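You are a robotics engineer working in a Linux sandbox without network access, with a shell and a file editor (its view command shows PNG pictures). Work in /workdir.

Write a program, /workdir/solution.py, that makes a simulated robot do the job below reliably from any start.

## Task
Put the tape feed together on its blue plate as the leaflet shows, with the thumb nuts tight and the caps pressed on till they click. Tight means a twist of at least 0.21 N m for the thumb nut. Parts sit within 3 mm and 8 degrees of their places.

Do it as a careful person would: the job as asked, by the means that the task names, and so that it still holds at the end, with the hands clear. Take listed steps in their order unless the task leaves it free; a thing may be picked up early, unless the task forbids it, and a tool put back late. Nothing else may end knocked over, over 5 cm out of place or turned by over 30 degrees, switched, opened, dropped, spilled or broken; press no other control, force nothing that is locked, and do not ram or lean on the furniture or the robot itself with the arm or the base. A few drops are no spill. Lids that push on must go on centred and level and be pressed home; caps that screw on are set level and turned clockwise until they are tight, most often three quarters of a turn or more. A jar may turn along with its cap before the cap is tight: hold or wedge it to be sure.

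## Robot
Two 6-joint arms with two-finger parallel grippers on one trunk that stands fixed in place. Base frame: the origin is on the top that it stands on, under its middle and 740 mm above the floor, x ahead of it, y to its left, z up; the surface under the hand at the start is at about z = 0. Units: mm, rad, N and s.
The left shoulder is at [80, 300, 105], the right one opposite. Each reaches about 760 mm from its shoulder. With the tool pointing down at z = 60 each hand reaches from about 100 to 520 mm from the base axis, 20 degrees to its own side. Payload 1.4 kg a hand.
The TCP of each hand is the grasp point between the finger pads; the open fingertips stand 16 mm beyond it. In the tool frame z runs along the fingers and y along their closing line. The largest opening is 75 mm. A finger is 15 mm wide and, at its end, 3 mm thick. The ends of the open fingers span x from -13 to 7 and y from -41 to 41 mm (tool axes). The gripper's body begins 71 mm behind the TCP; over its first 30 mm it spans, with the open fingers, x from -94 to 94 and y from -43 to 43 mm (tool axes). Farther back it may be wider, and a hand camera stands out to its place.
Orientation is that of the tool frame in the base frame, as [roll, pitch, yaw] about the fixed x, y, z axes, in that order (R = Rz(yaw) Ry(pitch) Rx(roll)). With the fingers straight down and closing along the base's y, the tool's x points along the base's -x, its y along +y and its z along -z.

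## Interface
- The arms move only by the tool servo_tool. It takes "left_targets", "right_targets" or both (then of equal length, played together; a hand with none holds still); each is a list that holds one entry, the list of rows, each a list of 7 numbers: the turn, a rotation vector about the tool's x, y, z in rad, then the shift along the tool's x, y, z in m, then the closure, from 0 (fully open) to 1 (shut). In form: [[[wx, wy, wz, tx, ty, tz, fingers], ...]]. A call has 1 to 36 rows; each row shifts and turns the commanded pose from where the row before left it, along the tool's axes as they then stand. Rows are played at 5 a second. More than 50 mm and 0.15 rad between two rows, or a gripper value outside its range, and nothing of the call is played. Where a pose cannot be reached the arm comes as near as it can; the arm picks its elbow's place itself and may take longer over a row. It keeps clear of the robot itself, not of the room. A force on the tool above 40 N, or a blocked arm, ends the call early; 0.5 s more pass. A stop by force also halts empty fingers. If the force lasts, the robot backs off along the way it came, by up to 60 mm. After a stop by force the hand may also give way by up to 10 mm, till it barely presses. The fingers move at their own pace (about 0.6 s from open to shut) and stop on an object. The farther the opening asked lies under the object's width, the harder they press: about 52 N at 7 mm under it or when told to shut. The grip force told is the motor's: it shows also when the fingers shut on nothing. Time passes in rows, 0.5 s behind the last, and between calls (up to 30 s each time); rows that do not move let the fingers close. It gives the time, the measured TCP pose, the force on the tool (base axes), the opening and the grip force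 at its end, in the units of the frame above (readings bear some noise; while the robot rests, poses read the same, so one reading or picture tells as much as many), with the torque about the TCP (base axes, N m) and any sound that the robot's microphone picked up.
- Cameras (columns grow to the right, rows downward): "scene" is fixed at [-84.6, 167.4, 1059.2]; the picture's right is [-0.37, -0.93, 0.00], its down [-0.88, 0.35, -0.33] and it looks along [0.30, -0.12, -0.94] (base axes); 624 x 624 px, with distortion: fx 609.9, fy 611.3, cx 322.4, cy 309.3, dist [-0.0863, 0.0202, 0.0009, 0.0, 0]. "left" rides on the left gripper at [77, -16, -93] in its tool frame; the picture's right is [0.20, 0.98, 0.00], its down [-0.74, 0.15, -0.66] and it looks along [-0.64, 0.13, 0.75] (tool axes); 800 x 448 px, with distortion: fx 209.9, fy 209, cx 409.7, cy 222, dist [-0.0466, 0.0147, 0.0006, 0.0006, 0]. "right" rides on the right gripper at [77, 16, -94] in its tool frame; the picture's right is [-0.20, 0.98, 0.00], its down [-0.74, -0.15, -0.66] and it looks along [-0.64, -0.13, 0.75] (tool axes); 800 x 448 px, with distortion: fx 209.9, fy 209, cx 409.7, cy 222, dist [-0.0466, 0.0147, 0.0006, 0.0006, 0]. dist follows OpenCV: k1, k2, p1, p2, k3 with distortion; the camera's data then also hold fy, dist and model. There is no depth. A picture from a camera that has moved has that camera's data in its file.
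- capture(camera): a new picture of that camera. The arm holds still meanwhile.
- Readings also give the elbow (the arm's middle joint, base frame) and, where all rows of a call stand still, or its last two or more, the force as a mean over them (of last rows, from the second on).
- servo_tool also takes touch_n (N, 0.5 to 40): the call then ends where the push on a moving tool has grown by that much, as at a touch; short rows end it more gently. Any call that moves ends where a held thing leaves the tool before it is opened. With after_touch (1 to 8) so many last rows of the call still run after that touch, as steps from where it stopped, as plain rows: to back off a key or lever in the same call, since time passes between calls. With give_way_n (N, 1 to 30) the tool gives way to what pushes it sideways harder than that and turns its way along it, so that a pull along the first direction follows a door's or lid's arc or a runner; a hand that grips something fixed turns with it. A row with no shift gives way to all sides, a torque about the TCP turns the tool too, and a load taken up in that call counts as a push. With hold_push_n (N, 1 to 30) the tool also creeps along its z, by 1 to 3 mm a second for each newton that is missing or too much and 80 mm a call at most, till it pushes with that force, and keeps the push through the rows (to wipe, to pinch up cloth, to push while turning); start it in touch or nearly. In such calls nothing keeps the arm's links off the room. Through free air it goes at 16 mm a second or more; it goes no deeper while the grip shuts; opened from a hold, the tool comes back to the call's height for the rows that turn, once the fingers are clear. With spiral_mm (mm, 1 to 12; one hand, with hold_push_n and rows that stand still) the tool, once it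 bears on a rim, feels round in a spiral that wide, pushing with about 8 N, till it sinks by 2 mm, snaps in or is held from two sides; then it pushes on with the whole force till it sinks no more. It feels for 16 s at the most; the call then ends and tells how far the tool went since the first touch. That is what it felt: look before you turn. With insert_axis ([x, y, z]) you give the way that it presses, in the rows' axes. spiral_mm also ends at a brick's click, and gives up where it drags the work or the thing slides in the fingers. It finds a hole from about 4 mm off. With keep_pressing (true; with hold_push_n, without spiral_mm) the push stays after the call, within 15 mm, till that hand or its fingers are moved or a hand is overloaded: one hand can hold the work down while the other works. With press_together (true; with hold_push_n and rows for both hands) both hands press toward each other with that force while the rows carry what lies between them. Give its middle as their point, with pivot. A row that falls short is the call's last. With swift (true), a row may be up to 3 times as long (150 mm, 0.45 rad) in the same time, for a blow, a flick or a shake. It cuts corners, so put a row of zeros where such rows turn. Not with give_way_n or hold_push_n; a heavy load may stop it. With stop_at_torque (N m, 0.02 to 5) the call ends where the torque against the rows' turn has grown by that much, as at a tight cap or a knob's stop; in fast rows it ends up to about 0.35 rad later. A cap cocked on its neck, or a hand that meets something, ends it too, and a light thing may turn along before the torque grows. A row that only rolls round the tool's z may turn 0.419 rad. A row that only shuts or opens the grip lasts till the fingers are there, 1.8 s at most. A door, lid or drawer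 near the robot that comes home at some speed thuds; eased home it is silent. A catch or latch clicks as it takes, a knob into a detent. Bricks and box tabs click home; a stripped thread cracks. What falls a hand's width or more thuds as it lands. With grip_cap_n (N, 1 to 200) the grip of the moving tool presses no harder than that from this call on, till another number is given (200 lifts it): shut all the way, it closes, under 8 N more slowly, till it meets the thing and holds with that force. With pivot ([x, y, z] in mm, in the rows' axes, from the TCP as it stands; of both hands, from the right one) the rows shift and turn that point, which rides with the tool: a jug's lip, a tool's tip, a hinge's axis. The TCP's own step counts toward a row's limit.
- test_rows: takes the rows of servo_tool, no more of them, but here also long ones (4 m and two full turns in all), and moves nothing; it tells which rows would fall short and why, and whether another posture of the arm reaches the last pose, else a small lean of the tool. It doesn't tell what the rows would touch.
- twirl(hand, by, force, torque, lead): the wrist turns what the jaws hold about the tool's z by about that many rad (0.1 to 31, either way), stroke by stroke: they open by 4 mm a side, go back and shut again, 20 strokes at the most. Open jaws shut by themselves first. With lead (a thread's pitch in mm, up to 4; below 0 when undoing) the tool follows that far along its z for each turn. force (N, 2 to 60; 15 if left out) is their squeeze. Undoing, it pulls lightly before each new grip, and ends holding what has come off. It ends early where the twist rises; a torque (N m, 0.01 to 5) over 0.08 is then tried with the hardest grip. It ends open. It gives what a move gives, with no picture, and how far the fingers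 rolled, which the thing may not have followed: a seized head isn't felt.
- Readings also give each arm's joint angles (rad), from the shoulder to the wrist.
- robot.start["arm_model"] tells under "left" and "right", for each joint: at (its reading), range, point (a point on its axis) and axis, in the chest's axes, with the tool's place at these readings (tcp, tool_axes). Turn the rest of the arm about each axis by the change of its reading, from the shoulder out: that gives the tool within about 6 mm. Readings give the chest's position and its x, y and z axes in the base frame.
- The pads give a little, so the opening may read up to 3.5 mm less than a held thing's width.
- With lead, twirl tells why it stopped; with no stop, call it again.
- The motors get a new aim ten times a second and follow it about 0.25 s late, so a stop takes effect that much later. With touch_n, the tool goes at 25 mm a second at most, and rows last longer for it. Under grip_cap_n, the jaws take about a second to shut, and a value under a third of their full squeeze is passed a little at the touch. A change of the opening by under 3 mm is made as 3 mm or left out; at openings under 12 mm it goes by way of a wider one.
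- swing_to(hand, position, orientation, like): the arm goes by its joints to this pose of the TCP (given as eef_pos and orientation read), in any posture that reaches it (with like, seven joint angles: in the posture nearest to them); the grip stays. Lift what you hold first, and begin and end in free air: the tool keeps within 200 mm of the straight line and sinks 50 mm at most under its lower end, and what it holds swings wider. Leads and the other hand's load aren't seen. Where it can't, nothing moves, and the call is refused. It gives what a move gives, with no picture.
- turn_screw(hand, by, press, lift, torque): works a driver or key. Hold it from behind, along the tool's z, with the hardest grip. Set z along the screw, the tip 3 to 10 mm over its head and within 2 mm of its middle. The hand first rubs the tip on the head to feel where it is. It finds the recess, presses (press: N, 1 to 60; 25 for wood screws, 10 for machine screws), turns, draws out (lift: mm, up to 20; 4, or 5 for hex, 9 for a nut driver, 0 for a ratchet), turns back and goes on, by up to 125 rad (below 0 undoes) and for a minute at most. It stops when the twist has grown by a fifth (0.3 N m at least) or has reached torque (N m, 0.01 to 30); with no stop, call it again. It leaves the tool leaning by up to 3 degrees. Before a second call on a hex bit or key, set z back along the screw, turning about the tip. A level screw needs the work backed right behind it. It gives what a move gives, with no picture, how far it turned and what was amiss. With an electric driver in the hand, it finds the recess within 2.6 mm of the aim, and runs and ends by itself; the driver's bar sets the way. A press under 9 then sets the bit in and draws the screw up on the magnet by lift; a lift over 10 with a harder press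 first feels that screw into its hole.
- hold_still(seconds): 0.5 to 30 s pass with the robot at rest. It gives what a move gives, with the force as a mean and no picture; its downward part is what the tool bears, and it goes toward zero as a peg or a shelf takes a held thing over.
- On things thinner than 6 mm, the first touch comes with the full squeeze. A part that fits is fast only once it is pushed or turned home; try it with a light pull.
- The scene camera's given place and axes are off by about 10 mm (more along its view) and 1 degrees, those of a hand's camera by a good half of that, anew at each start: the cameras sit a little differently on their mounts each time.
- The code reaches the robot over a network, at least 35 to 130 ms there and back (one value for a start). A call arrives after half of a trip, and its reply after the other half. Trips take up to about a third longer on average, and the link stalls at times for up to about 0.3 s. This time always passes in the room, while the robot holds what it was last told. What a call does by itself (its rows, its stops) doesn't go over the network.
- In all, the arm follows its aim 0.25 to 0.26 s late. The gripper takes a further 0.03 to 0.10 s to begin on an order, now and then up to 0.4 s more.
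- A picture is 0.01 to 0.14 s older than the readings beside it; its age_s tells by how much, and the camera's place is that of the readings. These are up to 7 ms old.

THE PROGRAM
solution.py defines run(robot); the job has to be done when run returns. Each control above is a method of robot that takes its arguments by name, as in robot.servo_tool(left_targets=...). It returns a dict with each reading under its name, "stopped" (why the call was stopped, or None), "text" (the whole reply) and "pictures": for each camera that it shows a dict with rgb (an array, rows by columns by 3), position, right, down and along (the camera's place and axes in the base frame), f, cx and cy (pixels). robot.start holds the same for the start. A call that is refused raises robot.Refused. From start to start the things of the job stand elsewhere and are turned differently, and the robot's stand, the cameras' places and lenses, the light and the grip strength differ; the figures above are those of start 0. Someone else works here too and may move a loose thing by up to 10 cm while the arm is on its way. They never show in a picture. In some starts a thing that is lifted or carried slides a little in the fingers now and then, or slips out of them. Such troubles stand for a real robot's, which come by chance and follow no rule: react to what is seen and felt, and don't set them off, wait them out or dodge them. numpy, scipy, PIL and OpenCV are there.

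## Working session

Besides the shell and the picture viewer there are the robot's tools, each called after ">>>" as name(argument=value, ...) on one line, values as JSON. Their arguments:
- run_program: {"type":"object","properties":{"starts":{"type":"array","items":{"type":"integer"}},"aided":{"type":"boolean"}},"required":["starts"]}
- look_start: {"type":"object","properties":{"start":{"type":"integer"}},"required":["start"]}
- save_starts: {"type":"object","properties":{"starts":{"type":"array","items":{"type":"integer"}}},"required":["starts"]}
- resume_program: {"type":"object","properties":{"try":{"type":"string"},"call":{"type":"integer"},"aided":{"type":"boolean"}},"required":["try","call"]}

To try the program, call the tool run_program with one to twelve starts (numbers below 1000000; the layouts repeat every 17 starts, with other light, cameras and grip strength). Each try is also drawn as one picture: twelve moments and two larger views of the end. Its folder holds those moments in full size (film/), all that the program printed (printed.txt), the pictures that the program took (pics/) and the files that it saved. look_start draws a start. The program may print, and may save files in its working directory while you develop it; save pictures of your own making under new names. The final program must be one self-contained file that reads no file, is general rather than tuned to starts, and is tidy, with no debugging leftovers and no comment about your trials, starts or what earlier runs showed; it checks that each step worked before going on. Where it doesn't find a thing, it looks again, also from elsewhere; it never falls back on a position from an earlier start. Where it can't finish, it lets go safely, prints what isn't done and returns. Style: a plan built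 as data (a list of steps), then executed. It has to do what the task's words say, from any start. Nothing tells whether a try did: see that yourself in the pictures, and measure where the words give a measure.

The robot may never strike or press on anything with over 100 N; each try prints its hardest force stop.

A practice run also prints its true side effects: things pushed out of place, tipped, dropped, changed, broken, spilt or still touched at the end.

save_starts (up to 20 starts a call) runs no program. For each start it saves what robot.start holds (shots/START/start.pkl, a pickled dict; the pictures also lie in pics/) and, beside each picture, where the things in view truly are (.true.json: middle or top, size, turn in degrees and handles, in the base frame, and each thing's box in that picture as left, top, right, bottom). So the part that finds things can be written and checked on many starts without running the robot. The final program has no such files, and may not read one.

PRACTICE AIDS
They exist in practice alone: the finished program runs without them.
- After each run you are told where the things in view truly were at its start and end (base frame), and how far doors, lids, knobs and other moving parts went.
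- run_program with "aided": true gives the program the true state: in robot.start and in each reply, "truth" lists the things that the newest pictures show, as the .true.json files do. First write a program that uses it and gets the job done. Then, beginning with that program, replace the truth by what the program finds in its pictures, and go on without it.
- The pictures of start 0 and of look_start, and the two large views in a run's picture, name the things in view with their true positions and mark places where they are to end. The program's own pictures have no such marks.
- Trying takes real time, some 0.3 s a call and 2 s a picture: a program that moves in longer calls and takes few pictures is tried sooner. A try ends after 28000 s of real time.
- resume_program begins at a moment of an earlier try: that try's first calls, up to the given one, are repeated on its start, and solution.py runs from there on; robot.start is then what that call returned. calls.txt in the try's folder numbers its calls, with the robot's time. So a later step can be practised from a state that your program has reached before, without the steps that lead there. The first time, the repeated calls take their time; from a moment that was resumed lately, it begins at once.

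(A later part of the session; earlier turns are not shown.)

```bash
cd /workdir; cat src/h_steps.py
```

```text
# ---------------------------------------------------------------- taking and leaving parts

TOUCH = 5.0


def pick_up(bench, move):
    """Takes a loose part, once a look from close by has shown it where the hand can get at it."""
    hold, hand, kind = move.hold, move.hold.hand, move.hold.kind

    def facing(part):
        yaw = (move.source @ hold.grip.twist.inverse).yaw
        return Pose.upright(part.pose.p, yaw + (0 if kind.round else wrap(part.pose.yaw - yaw, np.pi))) @ hold.grip.twist

    hand.asked = hold.wide
    bench.send(hand, (move.source @ hold.tool).shifted(UP * hold.hover))
    bench.take_in(hand.look(), hand.screens(), 1.5, [move.part])
    part = next((part for part in bench.sightings(kind, 0) if flat_gap(part.pose.p, move.part.pose.p) < 20), None)
    if part is None or stance_cost(bench, hold, facing(part), hold.hover - 10, hold.wide, part) == np.inf:
        raise Mishap(f'the {kind.name} is not where it was seen before')
    goal = facing(part) @ hold.tool
    hand.settle(goal.shifted(UP * (kind.height + 8 - hold.grip.tips)), 2.0)
    if not hand.step_to(goal.shifted(UP * 6), speed=60) or hand.push > TOUCH:
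        raise Mishap(f'the fingers met something on their way down to the {kind.name}')
    seen = match_part(hand.look(), part, hand.screens(), 8)
    bench.loose.remove(part)
    if seen.score < 0.15 or flat_gap(seen.pose.p, part.pose.p) > 8:
        raise Mishap(f'the {kind.name} is not between the fingers')
    take_hold(hold, reach_round(hold, facing(seen)))
    hand.rise(hold.hover)
    hand.check_load(hand.look())


def reach_round(hold, pose):
    """Takes the open fingers down round a part. Gives its pose, raised if their tips found the ground higher."""
    hand, goal = hold.hand, pose @ hold.tool
    hand.settle(goal.shifted(UP * 6), 1.5)
    for _ in range(3):
        if not hand.step_to(goal, speed=30) or hand.push > TOUCH:
            return pose.shifted(UP * (hand.pose.p[2] - goal.p[2] + hold.grip.tips))
        if hand.pose.p[2] < goal.p[2] + 1.2:
            break
    return pose


def take_hold(hold, pose):
    """Shuts the fingers on the part at that pose."""
    hand = hold.hand
    opening = hand.grip(hold.shut)
    if not -3.4 < opening - hold.grip.width < 2.5 or hand.reading('gripper_force') < 3:
        raise Mishap(f'the fingers did not shut on the {hold.kind.name} as they should')
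    held = hand.pose.inverse @ pose
    hand.load = Body(hold.kind, Pose(held.p * (1, 0, 1), held.R))


def lower(hand, pose, top):
    """Lowers the held part to a pose, step by step. Gives how far above it the part was stopped.

    The steps are short down to the height top above that pose, where the part may meet something.
    """
    def height():
        return (pose.inverse @ hand.pose @ hand.load.pose).p[2]

    lack = 0
    while lack < 6 and height() > 1:
        before = height()
        stride = min(6 if before > top - 5 else 10, before + 2)
        if not hand.step_to(pose @ Pose(UP * (before - stride)) @ hand.load.pose.inverse, speed=25):
            break
        lack = max(0, lack + stride - (before - height()) - 0.5)
    return height()


def let_go(hold, rise):
    hold.hand.load = None
    hold.hand.grip(hold.narrow)
    hold.hand.rise(rise)


def set_down(bench, hold, pose):
    """Leaves the held part on the top."""
    hand = hold.hand
    bench.send(hand, pose.shifted(UP * hold.hover) @ hand.load.pose.inverse)
    hand.settle(pose.shifted(UP * 12) @ hand.load.pose.inverse, 2.5)
    if lower(hand, pose, 12) > 5:
        hand.rise(hold.hover)
        raise Mishap(f'something lies where the {hold.kind.name} was to be set down')
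    bench.loose.append(Part(hold.kind, hand.pose @ hand.load.pose, 1.0, 3.0))
    let_go(hold, hold.hover)


def recover(bench, hold, pose):
    """After a mishap with a part at that pose: takes the hand up clear, and sets down what it still holds."""
    hand = hold.hand
    bench.spurned.append((hand, pose @ hold.tool, 2.0))
    if not hand.load:
        hand.grip(max(hand.asked, hold.narrow))
    lowest = hand.pose(hand.points())[:, 2].min()
    over_plate = clearance(hand.pose.p[None] * (1, 1, 0), bench.assembly()[:1]) < 10
    hand.rise((88 if over_plate else 54) - lowest)
    if hand.load:
        held = hold.as_held()
        spot = plan_spot(bench, held, held).pose
        if spot is None:
            raise Mishap(f'there is no room to set the {hold.kind.name} down')
        set_down(bench, held, spot)


# ---------------------------------------------------------------- putting parts on their posts

# Where the part is aimed at each try, in the tool's x and y from where the camera puts the post.
PROBES = ((0, 0), (0, 0), (1.3, 0), (-1.3, 0), (0, 1.2), (0, -1.2), (2.5, 0), (-2.5, 0), (0, 0), (0, 0))
PITCH, TIGHT = 1.25, 0.42


def thread_on(bench, step, hold):
    """Brings the held part over its post and lowers it; where it catches, it is lifted and aimed anew.

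    Gives the pose at which the part is home, as last seen.
    """
    hand, top = hold.hand, step.entry - step.seat
    pose = at_post(bench, hold.as_held(), step).pose
    if pose is None:
        raise Mishap(f'the {step.kind.name} sits too far askew in the fingers')
    place = bench.calibration.plate.inverse @ pose
    bench.send(hand, pose.shifted(UP * (top + 15)) @ hand.load.pose.inverse)
    for probe in PROBES:
        hand.step_to(pose.shifted(UP * (top + 7)) @ hand.load.pose.inverse, speed=40)
        shot = hand.look()
        hand.check_load(shot)
        pose = (bench.fit_plate(hand, shot) or bench.calibration.plate) @ place
        aim = pose.shifted(hand.pose.R[:, :2] @ probe * (1, 1, 0))
        for count, above in enumerate((4, 2.5, 2, 2, 2, 2, 2, 2)):
            goal = aim @ Pose(UP * (top + above)) @ hand.load.pose.inverse
            hand.step_to(goal, speed=30)
            if count and flat_gap(hand.pose.p, goal.p) < 0.7:
                break
        short = lower(hand, aim @ Pose(UP * step.loose), top - step.loose)
        if short < 3:
            return pose
        top = short + step.loose
        hand.step_to(aim @ Pose(UP * (top + 3)) @ hand.load.pose.inverse, speed=30)
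    raise Mishap(f'the {step.kind.name} does not go on')


def leave_loose(bench, hold, pose):
    """Such a part needs no more than to lie in its place."""


def press_home(bench, hold, pose):
    """Presses the cap down till it clicks: from the grip first, then with the shut fingertips on its top."""
    hand = hold.hand

    def press(tool, force):
        for _ in range(10):
            if 'snap' in hand.heard or hand.push > force:
                break
            if not hand.step_to(Pose(np.r_[tool.p[:2], hand.pose.p[2] - 3], tool.R), speed=15):
                break
        return 'snap' in hand.heard

    if press(pose @ hand.load.pose.inverse, 20):
        return
    let_go(hold, CAP.height + 6)
    tool = (pose @ hold.tool).shifted(UP * (CAP.height + 5 - hold.grip.tips))
    hand.settle(tool.shifted(UP * 3), 2.0)
    hand.grip(0)
    hand.settle(tool)
    if not press(tool, 30):
        raise Mishap('the cap did not click')


def screw_down(bench, hold, pose):
    """Turns the nut clockwise, stroke by stroke, till it is tight."""
    hand = hold.hand
    low, high = stroke_range(bench, hold, pose)
    height, hand.load = (pose.inverse @ hand.pose @ hand.load.pose).p[2], None

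    def tool(angle, sink=0.0):
        return pose @ Pose.upright(UP * (height - sink), angle) @ hold.tool

    def angle_now():
        return (low + high) / 2 + wrap(hand.pose.yaw - hold.tool.yaw - pose.yaw - (low + high) / 2)

    def sweep(end, sink, stride, **options):
        start = angle_now()
        shares = np.linspace(0, 1, int(abs(end - start) / stride) + 2)[1:]
        return hand.play([hand.as_read(tool(start + share * (end - start), share * sink)) for share in shares], **options)

    turned = 0.0
    while turned < 75:
        start = angle_now()
        free = sweep(low, 2.0, 0.13, stop_at_torque=0.25)
        if not free and 'torque' not in str(hand.reply['stopped']):
            raise Mishap('the hand lost its hold on the thumb nut')
        if not free and angle_now() > low + 0.3 and tighten(hand, pose):
            return
        turned += max(start - angle_now(), 1.0)
        height = max(0.0, height - PITCH * (start - angle_now()) / (2 * np.pi))
        hand.grip(hold.grip.width + 18)
        if not sweep(high, 0, 0.26, swift=True):
            raise Mishap('the hand was stopped beside the thumb nut')
        hand.settle(tool(high), 2.0, 3)
        take_hold(hold, pose)
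        hand.load = None
    raise Mishap('the thumb nut does not get tight')


def tighten(hand, pose):
    """Twists the nut on in small steps. Tells whether the twist rose to well over what counts as tight."""
    for _ in range(10):
        if not hand.play([pose @ Pose.upright((0, 0, 0), -0.03) @ pose.inverse @ hand.command], rest=2):
            return False
        if hand.reading('wrist_torque')[2] > TIGHT:
            return True
    return False


def height_on_post(bench, step, hand, pose):
    """How far above its place a look shows the part on its post, or None."""
    shot, place = hand.look(), bench.calibration.plate.inverse @ pose
    bench.seated.append(Body(step.kind, place))
    plate = bench.fit_plate(hand, shot) or bench.calibration.plate
    bench.seated.pop()
    screens, prior = hand.screens() + bench.assembly(), stiffness([0.5, 0.5, 8], 0.015)
    for up in np.arange(0, step.entry - step.seat, 6):
        fit = best_fit(shot, Body(step.kind, plate @ place.shifted(UP * up)), prior, screens)
        miss = ((plate @ place).inverse @ fit.pose).p
        if fit.support > 0.65 and fit.colour > 0.2 and fit.share > 0.25 and np.hypot(*miss[:2]) < 3:
            return miss[2]
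    return None


def inspect(bench, step, hold, pose):
    """Looks for the part on its post, and from both sides too if it is not seen there. Gives its height, or None."""
    hand, rise = hold.hand, step.entry - step.seat + 16
    for roll in (0, 0.7, -0.7):
        view = (pose @ Pose.upright(UP * rise, roll)) @ hold.tool
        if np.linalg.norm(hand.pose.twist_to(view) / np.repeat([20, 0.3], 3)) > 1:
            if hand.solve(view) is None:
                continue
            bench.send(hand, view)
        height = height_on_post(bench, step, hand, pose)
        if height is not None:
            return height
    return None


def take_on_post(bench, step, hold, pose, height):
    """Takes hold of a part that sits on its post but is not home, and lowers it."""
    hand, part = hold.hand, pose.shifted(UP * height)
    hand.asked = hold.wide
    bench.send(hand, pose.shifted(UP * (step.entry - step.seat + 16)) @ hold.tool)
    hand.settle(part.shifted(UP * (step.kind.height + 6 - hold.grip.tips)) @ hold.tool, 2.0)
    take_hold(hold, reach_round(hold, part))
    if lower(hand, pose @ Pose(UP * step.loose), height) > 3:
        raise Mishap(f'the {step.kind.name} sticks on its post')
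```

```bash
cd /workdir; cat src/f_bench.py src/g_plan.py src/i_run.py
```

```text
# ---------------------------------------------------------------- what is where

# Views of the plate from which an arm is calibrated: swing toward the arm's own side, distance short of the plate's
# middle, height, roll toward that side, and lean.
PLATE_VIEWS = ((0, 70, 135, 0, 0.25), (0, 50, 125, 0.7, 0.2), (0, 150, 130, 0, 0), (0, 50, 125, -0.7, 0.2),
               (0, 190, 200, 0, 0.55), (0.7, 130, 135, -1.3, 0.15), (0.45, 50, 130, -1.5, 0.2), (0, 0, 115, -1.3, 0.2),
               (0, -20, 120, 0, 0.4), (0, 0, 115, 1.3, 0.2), (-0.4, 110, 130, 1.1, 0.15))
# Views from which a hand looks for a part: bearing and roll toward its own side, and distance from its base.
SEARCH_VIEWS = ((-1.0, 0, 230), (-0.6, 0, 370), (0, 0, 370), (0.5, 0, 330), (0.2, 0, 220), (-0.5, 0, 220),
                (-0.6, 1.8, 210), (0.7, -1.8, 210))
TRUNK = Body(Shape([Drum(53, 0, 58), Drum(39, 58, 110), Drum(25, 110, 400)]), Pose())
PEDESTAL = Shape([Drum(35, 0, 140), Drum(25, 140, 220)])
LOW_AIR = Body(Shape([block(-300, 900, -900, 900, -20, 40)]), Pose())
SURE = 0.7


class Bench:
    """The two hands and all that is known of the things on the top."""

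    def __init__(self, robot):
        self.robot, self.scene, self.scene_pose = robot, None, None
        self.calibration = Calibration(robot.start, self.spot_plate())
        self.hands = [Hand(robot, side, self.calibration) for side in SIDES]
        self.fixtures = [TRUNK] + [Body(PEDESTAL, Pose(hand.base)) for hand in self.hands]
        self.loose, self.seated, self.out, self.spurned = [], [], list(self.hands), []

    def spot_plate(self):
        """The plate's rough pose, by the first camera that shows it; its posts tell which way round it lies."""
        for picture in (self.robot.start['pictures'][camera] for camera in ('scene', *SIDES)):
            shot = Shot(picture, camera_pose(picture))
            rough = find_plate(shot)
            if rough:
                plates = [Body(PLATE, rough @ Pose.upright((0, 0, 0), yaw)) for yaw in (0, np.pi)]
                return max(plates, key=lambda plate: best_fit(shot, plate, camera_doubt(shot, plate, 15, 0.03)).support).pose
        raise Mishap('the blue plate is not in sight')

    def assembly(self):
        """The plate and the parts that are on it."""
        plate = self.calibration.plate
        return [Body(PLATE, plate)] + [Body(part.shape, plate @ part.pose) for part in self.seated]

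    def obstacles(self, but=None):
        return self.fixtures + self.assembly() + [part for part in self.loose if part is not but]

    def park(self, keep=None):
        """Swings the arms out to their sides."""
        for hand in [hand for hand in self.out if hand is not keep]:
            hand.travel(hand.hanging(1.25 * hand.outward, 270, 175, lean=0.3), self.obstacles() + [LOW_AIR])
            self.out.remove(hand)

    def send(self, hand, goal):
        """Takes a hand to a pose, with the other one out of its way."""
        self.park(keep=hand)
        self.out = [hand]
        hand.travel(goal, self.obstacles() + [LOW_AIR])

    def get_ready(self):
        """Calibrates both arms and the scene camera on the plate, and takes stock of the top."""
        for hand in self.hands:
            self.calibrate(hand)
        self.park()
        first, picture = self.robot.start['pictures']['scene'], self.robot.capture(camera='scene')['pictures']['scene']
        shot, plate = Shot(picture, camera_pose(picture)), self.assembly()[0]
        seen = best_fit(shot, plate, camera_doubt(shot, plate, 12, 0.017), (), 12, self.calibration.first_plate).pose
        self.scene_pose = plate.pose @ seen.inverse @ shot.pose
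        self.scene = Shot(picture, self.scene_pose)
        self.fixtures += find_leaflet(self.scene, plate.pose)
        self.take_in(Shot(first, self.scene_pose))
        self.take_in(self.scene)

    def calibrate(self, hand):
        count = 0
        for swing, short, height, roll, lean in PLATE_VIEWS:
            middle = self.calibration.plate.p
            poses = (hand.hanging(hand.chain.bearing(middle) + swing * hand.outward, radius, height, roll * hand.outward, lean)
                     for radius in np.arange(flat_gap(middle, hand.base) - short, 150, -15))
            pose = next((pose for pose in poses if hand.solve(pose, slack=0.08) is not None), None)
            if pose is None or clearance(pose(hand.points()), self.fixtures) < AMPLE:
                continue
            self.send(hand, pose)
            shot = hand.look()
            if count < 4:
                self.fit_fingers(hand, shot, first=count == 0)
            count += self.fit_plate(hand, shot, rough=count < 3) is not None
        if count < 4:
            raise Mishap(f'the {hand.side} hand could not make out the plate')

    def fit_fingers(self, hand, shot, first):
        """Finds how the camera sits on the gripper."""
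        shot.pose = self.calibration.mount(hand.side)
        fit = fit_body(shot, Body(fingers(hand.reading('opening')), Pose()), stiffness(5, 0.01), (),
                       (25, 12, 5) if first else (5,),
                       select=lambda p: (p[:, 0] > -47) & (p[:, 2] > -53) & ((p[:, 0] < 6.9) | (np.abs(p[:, 1]) > 39.5)))
        if fit.colour > 0.7:
            self.calibration.add(hand.side, fit, shot.pose)
        shot.pose = hand.pose @ self.calibration.mount(hand.side)

    def fit_plate(self, hand, shot, rough=False):
        """The plate's pose as this view has it, or None. The view adds to the calibration."""
        plate, *parts = self.assembly()
        screens = hand.screens() + parts + self.loose
        if rough:
            prior, patch = camera_doubt(shot, plate, 25, 0.06), find_plate(shot)
            starts = [plate.pose] + ([Pose(patch.p, plate.pose.R)] if patch else [])
            fits = [best_fit(shot, plate, prior, screens, 40, start) for start in starts]
            fits = [best_fit(shot, plate, prior, screens, 12, fit.pose) for fit in fits]
            fit = max(fits, key=lambda fit: fit.support)
        else:
            fit = best_fit(shot, plate, camera_doubt(shot, plate, 2.5, 0.01), screens)
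        if fit.support < 0.6:
            return None
        in_view = shot.pose.inverse @ fit.pose
        self.calibration.add(hand.side, fit, shot.pose, (hand.read, hand.angles))
        shot.pose = hand.pose @ self.calibration.mount(hand.side)
        return shot.pose @ in_view

    def take_in(self, shot, screens=(), grain=3.0, expected=()):
        """Brings the list of loose parts up to date with a picture, and gives those that it shows."""
        screens = [*screens, *self.assembly(), *self.fixtures[3:]]
        found = find_parts(shot, screens, grain, expected)
        self.loose = [part for part in self.loose if not self.is_gone(shot, part, screens, grain)]
        for part in found:
            earlier = [other for other in self.loose if flat_gap(other.pose.p, part.pose.p) < 20]
            if all(other in expected or part.score / part.grain > 0.9 * other.score / other.grain for other in earlier):
                part.score = max([part.score] + [(part.score + 2 * other.score) / 3
                                                 for other in earlier if other.shape is part.shape])
                self.loose = [other for other in self.loose if other not in earlier] + [part]
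        self.loose = [part for part in self.loose if part not in expected]
        return found

    @staticmethod
    def is_gone(shot, part, screens, grain):
        """Whether the picture shows the bare top where the part should be."""
        if shot.grain(part.middle) > grain or any(screen.cuts(shot.pose.p, part.middle[None], 3)[0] for screen in screens):
            return False
        return shot.from_above('top', part.points[None]).mean() > 0.95

    def sightings(self, kind, score=SURE):
        return [part for part in self.loose if part.shape is kind and part.score > score]

    def search(self, kind):
        """Looks for a kind of part from above, then with each hand's camera, till one is found."""
        self.park()
        self.scene = Shot(self.robot.capture(camera='scene')['pictures']['scene'], self.scene_pose)
        self.take_in(self.scene)
        for hand, (bearing, roll, radius) in itertools.product(self.hands[::-1], SEARCH_VIEWS):
            if self.sightings(kind):
                return
            pose = hand.hanging(bearing * hand.outward, radius, 140, roll * hand.outward, 0.2)
            if hand.solve(pose) is not None and clearance(pose(hand.points()), self.obstacles()) > 10:
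                hand.asked = WIDEST
                self.send(hand, pose)
                self.take_in(hand.look(), hand.screens(), 2.2)

    def free_spots(self, kind):
        """Places on the bare top with room for a part and the fingers round it."""
        ring = np.vstack([circle(0, 0, 0, r, 6)[0] for r in np.linspace(8, kind.bounds[1][0] + 16, 4)])
        spots = [np.array([x, y, 0.0]) for x in range(140, 500, 25) for y in range(-450, 451, 25)]
        return [spot for spot in spots if self.scene.from_above('top', (spot + ring)[None]).mean() > 0.97
                and clearance(spot + ring + 3 * UP, self.obstacles()) > 8]


# ---------------------------------------------------------------- choosing a grasp

LEANS = (0.0, 0.12, 0.24, 0.36, 0.48, 0.6, 0.7, -0.2, -0.4, -0.55)
DETOUR = 3.0


@dataclass(eq=False)
class Hold:
    """A hand with a grip on a kind of part, and the tool's pose in that part's frame."""
    hand: Hand
    kind: Kind
    grip: Grip
    tool: Pose

    @property
    def lean(self):
        return np.pi - self.tool.tilt

    @property
    def wide(self):
        """The opening with which the fingers come down round a loose part."""
        return min(self.grip.width + 24, WIDEST)

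    @property
    def narrow(self):
        """The opening with which they leave a part."""
        return min(self.grip.width + 12, WIDEST)

    @property
    def hover(self):
        """How far above the grip the fingertips are clear of all loose parts."""
        return 54 - self.grip.tips

    @property
    def shut(self):
        return self.grip.width - (3.5 if self.kind.soft else 9)

    def as_held(self):
        """The hold as the part has come to sit in the fingers."""
        return Hold(self.hand, self.kind, self.grip, self.hand.load.pose.inverse)


def holds(hands, kind):
    """All the ways to hold a part, with the tool leaning about its closing line."""
    for hand, grip, lean in itertools.product(hands, kind.grips, LEANS):
        R = turn(UP * grip.yaw) @ leaning(0, lean) @ DOWN
        tips = UP * (grip.tips + FINGER_FRONT * abs(np.sin(lean))) - grip.back * heading(grip.yaw)
        yield Hold(hand, kind, grip, Pose(tips - R @ (0.5, 0, FINGER_TIP), R))


@dataclass
class Stance:
    """A part's pose, turned as suits the hand that takes or leaves it there, and how awkward that is."""
    cost: float = np.inf
    pose: Pose = None


def stance_cost(bench, hold, pose, rise, opening, but=None):
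    """How awkward it is to bring the hand straight down by the rise, to the part at this pose."""
    hand, tool = hold.hand, pose @ hold.tool
    top = hand.solve(tool.shifted(UP * rise))
    bottom = None if top is None else hand.solve(tool, top)
    if bottom is None:
        return np.inf
    swept = np.vstack([tool(hand.hull(opening)) + UP * up for up in np.linspace(0, rise, 4)])
    room = min(clearance(swept, bench.obstacles(but), floor=pose.p[2] + hold.grip.tips),
               hand.shoulder(bottom).gap(swept, 0) + 7)
    slack = min(hand.slack(top), hand.slack(bottom))
    grudge = sum(cost for other, failed, cost in bench.spurned
                 if other is hand and np.linalg.norm(tool.twist_to(failed) / np.repeat([20, 0.15], 3)) < 1)
    return 15 * max(0.12 - slack, 0) + 0.03 * max(14 - room, 0) ** 2 + grudge if room > 2.5 else np.inf


def best_stance(bench, hold, spot, rise, opening, but=None):
    """The handiest of the ways that a part at this spot may be taken to face."""
    ahead, best = hold.hand.chain.bearing(spot.p) - hold.tool.yaw, Stance()
    rolls = np.arange(-7, 8) * 0.27 if hold.kind.round else wrap(spot.yaw + np.array([0, np.pi]) - ahead)
    for roll in sorted(rolls, key=abs):
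        cost = 0.5 * abs(roll) + 1.5 * hold.lean + 0.04 * hold.grip.back + 2 * abs(hold.grip.skew)
        if cost > best.cost:
            break
        pose = Pose.upright(spot.p, ahead + roll) @ (hold.grip.twist if but else Pose())
        best = min(best, Stance(cost + stance_cost(bench, hold, pose, rise, opening, but), pose), key=lambda s: s.cost)
    return best


def at_loose_part(bench, hold, part):
    return best_stance(bench, hold, part.pose, hold.hover, hold.wide, but=part)


def at_free_spot(bench, hold, spot):
    return best_stance(bench, hold, spot, hold.hover, hold.wide)


def at_post(bench, hold, step):
    """Where the part is to end. A nut needs room to be turned, too."""
    stance = best_stance(bench, hold, bench.calibration.plate @ step.place, step.entry - step.seat + 16, hold.narrow)
    if step.kind is NUT and stance.pose:
        low, high = stroke_range(bench, hold, stance.pose)
        stance.cost += max(3.6 - (high - low), 0) ** 2 + 15 * max(hold.lean - 0.24, 0)
    return stance


def stroke_range(bench, hold, pose):
    """How far each way the hand can turn round a nut that sits at this pose."""
    points, obstacles, ends = hold.hand.hull(hold.grip.width + 18), bench.obstacles(), []

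    def is_free(angle):
        tool = Pose.upright(pose.p, pose.yaw + angle) @ hold.tool
        return (all(hold.hand.solve(tool.shifted(UP * up), slack=0.06) is not None for up in (0, 10))
                and clearance(tool(points), obstacles, floor=pose.p[2] + hold.grip.tips) > 4)

    for way in (-1, 1):
        ends.append(way * 0.2 * sum(1 for _ in itertools.takewhile(is_free, way * 0.2 * np.arange(1, 20))))
    return ends


@dataclass
class Move:
    """A loose part, how to take it, and where to leave it: on its post, or on the top to be taken anew."""
    cost: float
    part: Part
    hold: Hold
    source: Pose
    target: Pose
    final: bool


def plan_move(bench, step, parts):
    """The easiest way to bring one of these parts nearer to its post, or None."""
    gives = {hold: at_post(bench, hold, step) for hold in holds(bench.hands, step.kind)}
    takes = [(at_loose_part(bench, hold, part), hold, part) for part in parts for hold in gives]
    moves = [Move(take.cost + gives[hold].cost + 0.3 * (hold.hand not in bench.out) + 2 * (1 - part.score),
                  part, hold, take.pose, gives[hold].pose, True) for take, hold, part in takes]
    take, first, part = min(takes, key=lambda entry: entry[0].cost)
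    second = min(gives, key=lambda hold: gives[hold].cost)
    detour = take.cost + gives[second].cost + DETOUR
    if detour + 1 < min(move.cost for move in moves):
        spot = plan_spot(bench, first, second)
        moves.append(Move(detour + spot.cost, part, first, take.pose, spot.pose, False))
    return min((move for move in moves if move.cost < np.inf), key=lambda move: move.cost, default=None)


def allowed_move(bench, step, parts):
    """The easiest move with which the arm keeps clear of the robot itself, or None."""
    for _ in range(20):
        move = plan_move(bench, step, parts)
        if move is None:
            break
        hand, tool = move.hold.hand, move.source @ move.hold.tool
        bench.park(keep=hand)
        hand.asked = move.hold.wide
        if hand.keeps_clear(tool.shifted(UP * move.hold.hover), tool):
            return move
        bench.spurned.append((hand, tool, np.inf))
    return None


def plan_spot(bench, first, second):
    """A place on the top where a part can be left from one hold and taken with another."""
    spots = sorted(bench.free_spots(first.kind),
                   key=lambda spot: sum(abs(flat_gap(spot, hold.hand.base) - 300) for hold in (first, second)))
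    best = Stance()
    for count, spot in enumerate(spots[:40]):
        for yaw in [0] if first.kind.round else np.arange(6) * np.pi / 6:
            leave, take = (at_free_spot(bench, hold, Pose.upright(spot, yaw)) for hold in (first, second))
            if leave.cost + take.cost < best.cost:
                best = Stance(leave.cost + take.cost, leave.pose)
        if count >= 5 and best.cost < 3:
            break
    return best


# ---------------------------------------------------------------- the plan

@dataclass(frozen=True)
class Step:
    """A part goes on a post of the plate.

    seat is the height of its foot when it is home, entry that of the post's tip, and loose how far above its seat
    it comes to rest before it is fastened.
    """
    kind: Kind
    where: str
    at: tuple
    seat: float
    entry: float
    fasten: callable = leave_loose
    loose: float = 0.0

    @property
    def place(self):
        return Pose((*self.at, self.seat))

    def __str__(self):
        return f'{self.kind.name} on the {self.where}'


PLAN = [
    Step(BUSH, 'far axle', FAR_AXLE, 12, 70.4),
    Step(BUSH, 'near axle', NEAR_AXLE, 12, 70.4),
    Step(WASHER, 'spindle', SPINDLE, 12, 74.9),
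    Step(PLATTER, 'spindle', SPINDLE, 20, 74.9),
    Step(PINCH_ROLLER, 'far axle', FAR_AXLE, 22, 70.4),
    Step(DRIVE_ROLLER, 'near axle', NEAR_AXLE, 22, 70.4),
    Step(GUIDE_ROLLER, 'far guide post', FAR_GUIDE, 20, 53.5),
    Step(GUIDE_ROLLER, 'near guide post', NEAR_GUIDE, 20, 53.5),
    Step(REEL, 'platter', SPINDLE, 23, 74.9),
    Step(BRIDGE, 'axles', tuple(np.mean([NEAR_AXLE, FAR_AXLE], axis=0)), 44.4, 70.4),
    Step(KEEPER, 'spindle', SPINDLE, 43, 74.9),
    Step(TAPE_GUIDE, 'pins', tuple(np.mean(PINS, axis=0)), 12, 27),
    Step(CAP, 'far guide post', FAR_GUIDE, 45, 53.5, press_home, 2.5),
    Step(CAP, 'near guide post', NEAR_GUIDE, 45, 53.5, press_home, 2.5),
    Step(NUT, 'spindle', SPINDLE, 58.7, 74.9, screw_down, 7.5),
    Step(NUT, 'far axle', FAR_AXLE, 54.6, 70.4, screw_down, 7.5),
    Step(NUT, 'near axle', NEAR_AXLE, 54.6, 70.4, screw_down, 7.5),
]


def next_move(bench, step):
    """The next move for a step; a part that is not in sight or in reach is looked for."""
    for score in (SURE, SURE, 0):
        parts = bench.sightings(step.kind, score)
        move = allowed_move(bench, step, parts) if parts else None
        if move:
            return move
        if score:
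            bench.search(step.kind)
    raise Mishap(f'no {step.kind.name} was found within reach')


def fetch(bench, step):
    """Gets the step's part into a hand that can put it on. Gives the move."""
    for _ in range(10):
        move = next_move(bench, step)
        try:
            pick_up(bench, move)
            if move.final:
                return move
            set_down(bench, move.hold, move.target)
        except Mishap as mishap:
            print(f'{step}: {mishap}')
            recover(bench, move.hold, move.source)
    raise Mishap(f'the {step.kind.name} could not be picked up')


def carry_out(bench, step):
    """Does a step, and again or from where it got to, till a look shows the part fastened in its place."""
    height = None
    for _ in range(5):
        fastened = taken_off = False
        if height is None:
            move = fetch(bench, step)
            hold, pose = move.hold, move.target
        hold.hand.heard = ''
        try:
            if height is None:
                pose = thread_on(bench, step, hold)
            else:
                take_on_post(bench, step, hold, pose, height)
            step.fasten(bench, hold, pose)
            fastened = True
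            let_go(hold, step.entry - step.seat + 14)
        except Mishap as mishap:
            print(f'{step}: {mishap}')
            taken_off = hold.hand.load is not None
            recover(bench, hold, pose)
        height = None if taken_off else inspect(bench, step, hold, pose)
        if height is not None and abs(height) < 4.5 and (fastened or step.fasten is leave_loose):
            bench.seated.append(Body(step.kind, step.place))
            return
    raise Mishap(f'the {step.kind.name} is not home')


def withdraw(bench):
    """Leaves the hands empty and clear of the work."""
    for hand in bench.out:
        if hand.load:
            height = hand.pose(hand.load.points)[:, 2].min()
            lower(hand, (hand.pose @ hand.load.pose).shifted(-UP * height), height)
            hand.load = None
            hand.grip(hand.reading('opening') + 12)
        hand.rise(88 - hand.pose(hand.points())[:, 2].min())
    bench.park()


def run(robot):
    bench, left = None, list(PLAN)
    try:
        bench = Bench(robot)
        bench.get_ready()
        while left:
            carry_out(bench, left[0])
            left.pop(0)
        print('The tape feed is put together.')
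    except (Mishap, robot.Refused) as trouble:
        print(f'Stopped: {trouble}. Not done: ' + '; '.join(map(str, left)) + '.')
    try:
        if bench:
            withdraw(bench)
    except (Mishap, robot.Refused) as trouble:
        print(f'The hands could not be taken clear: {trouble}.')
```

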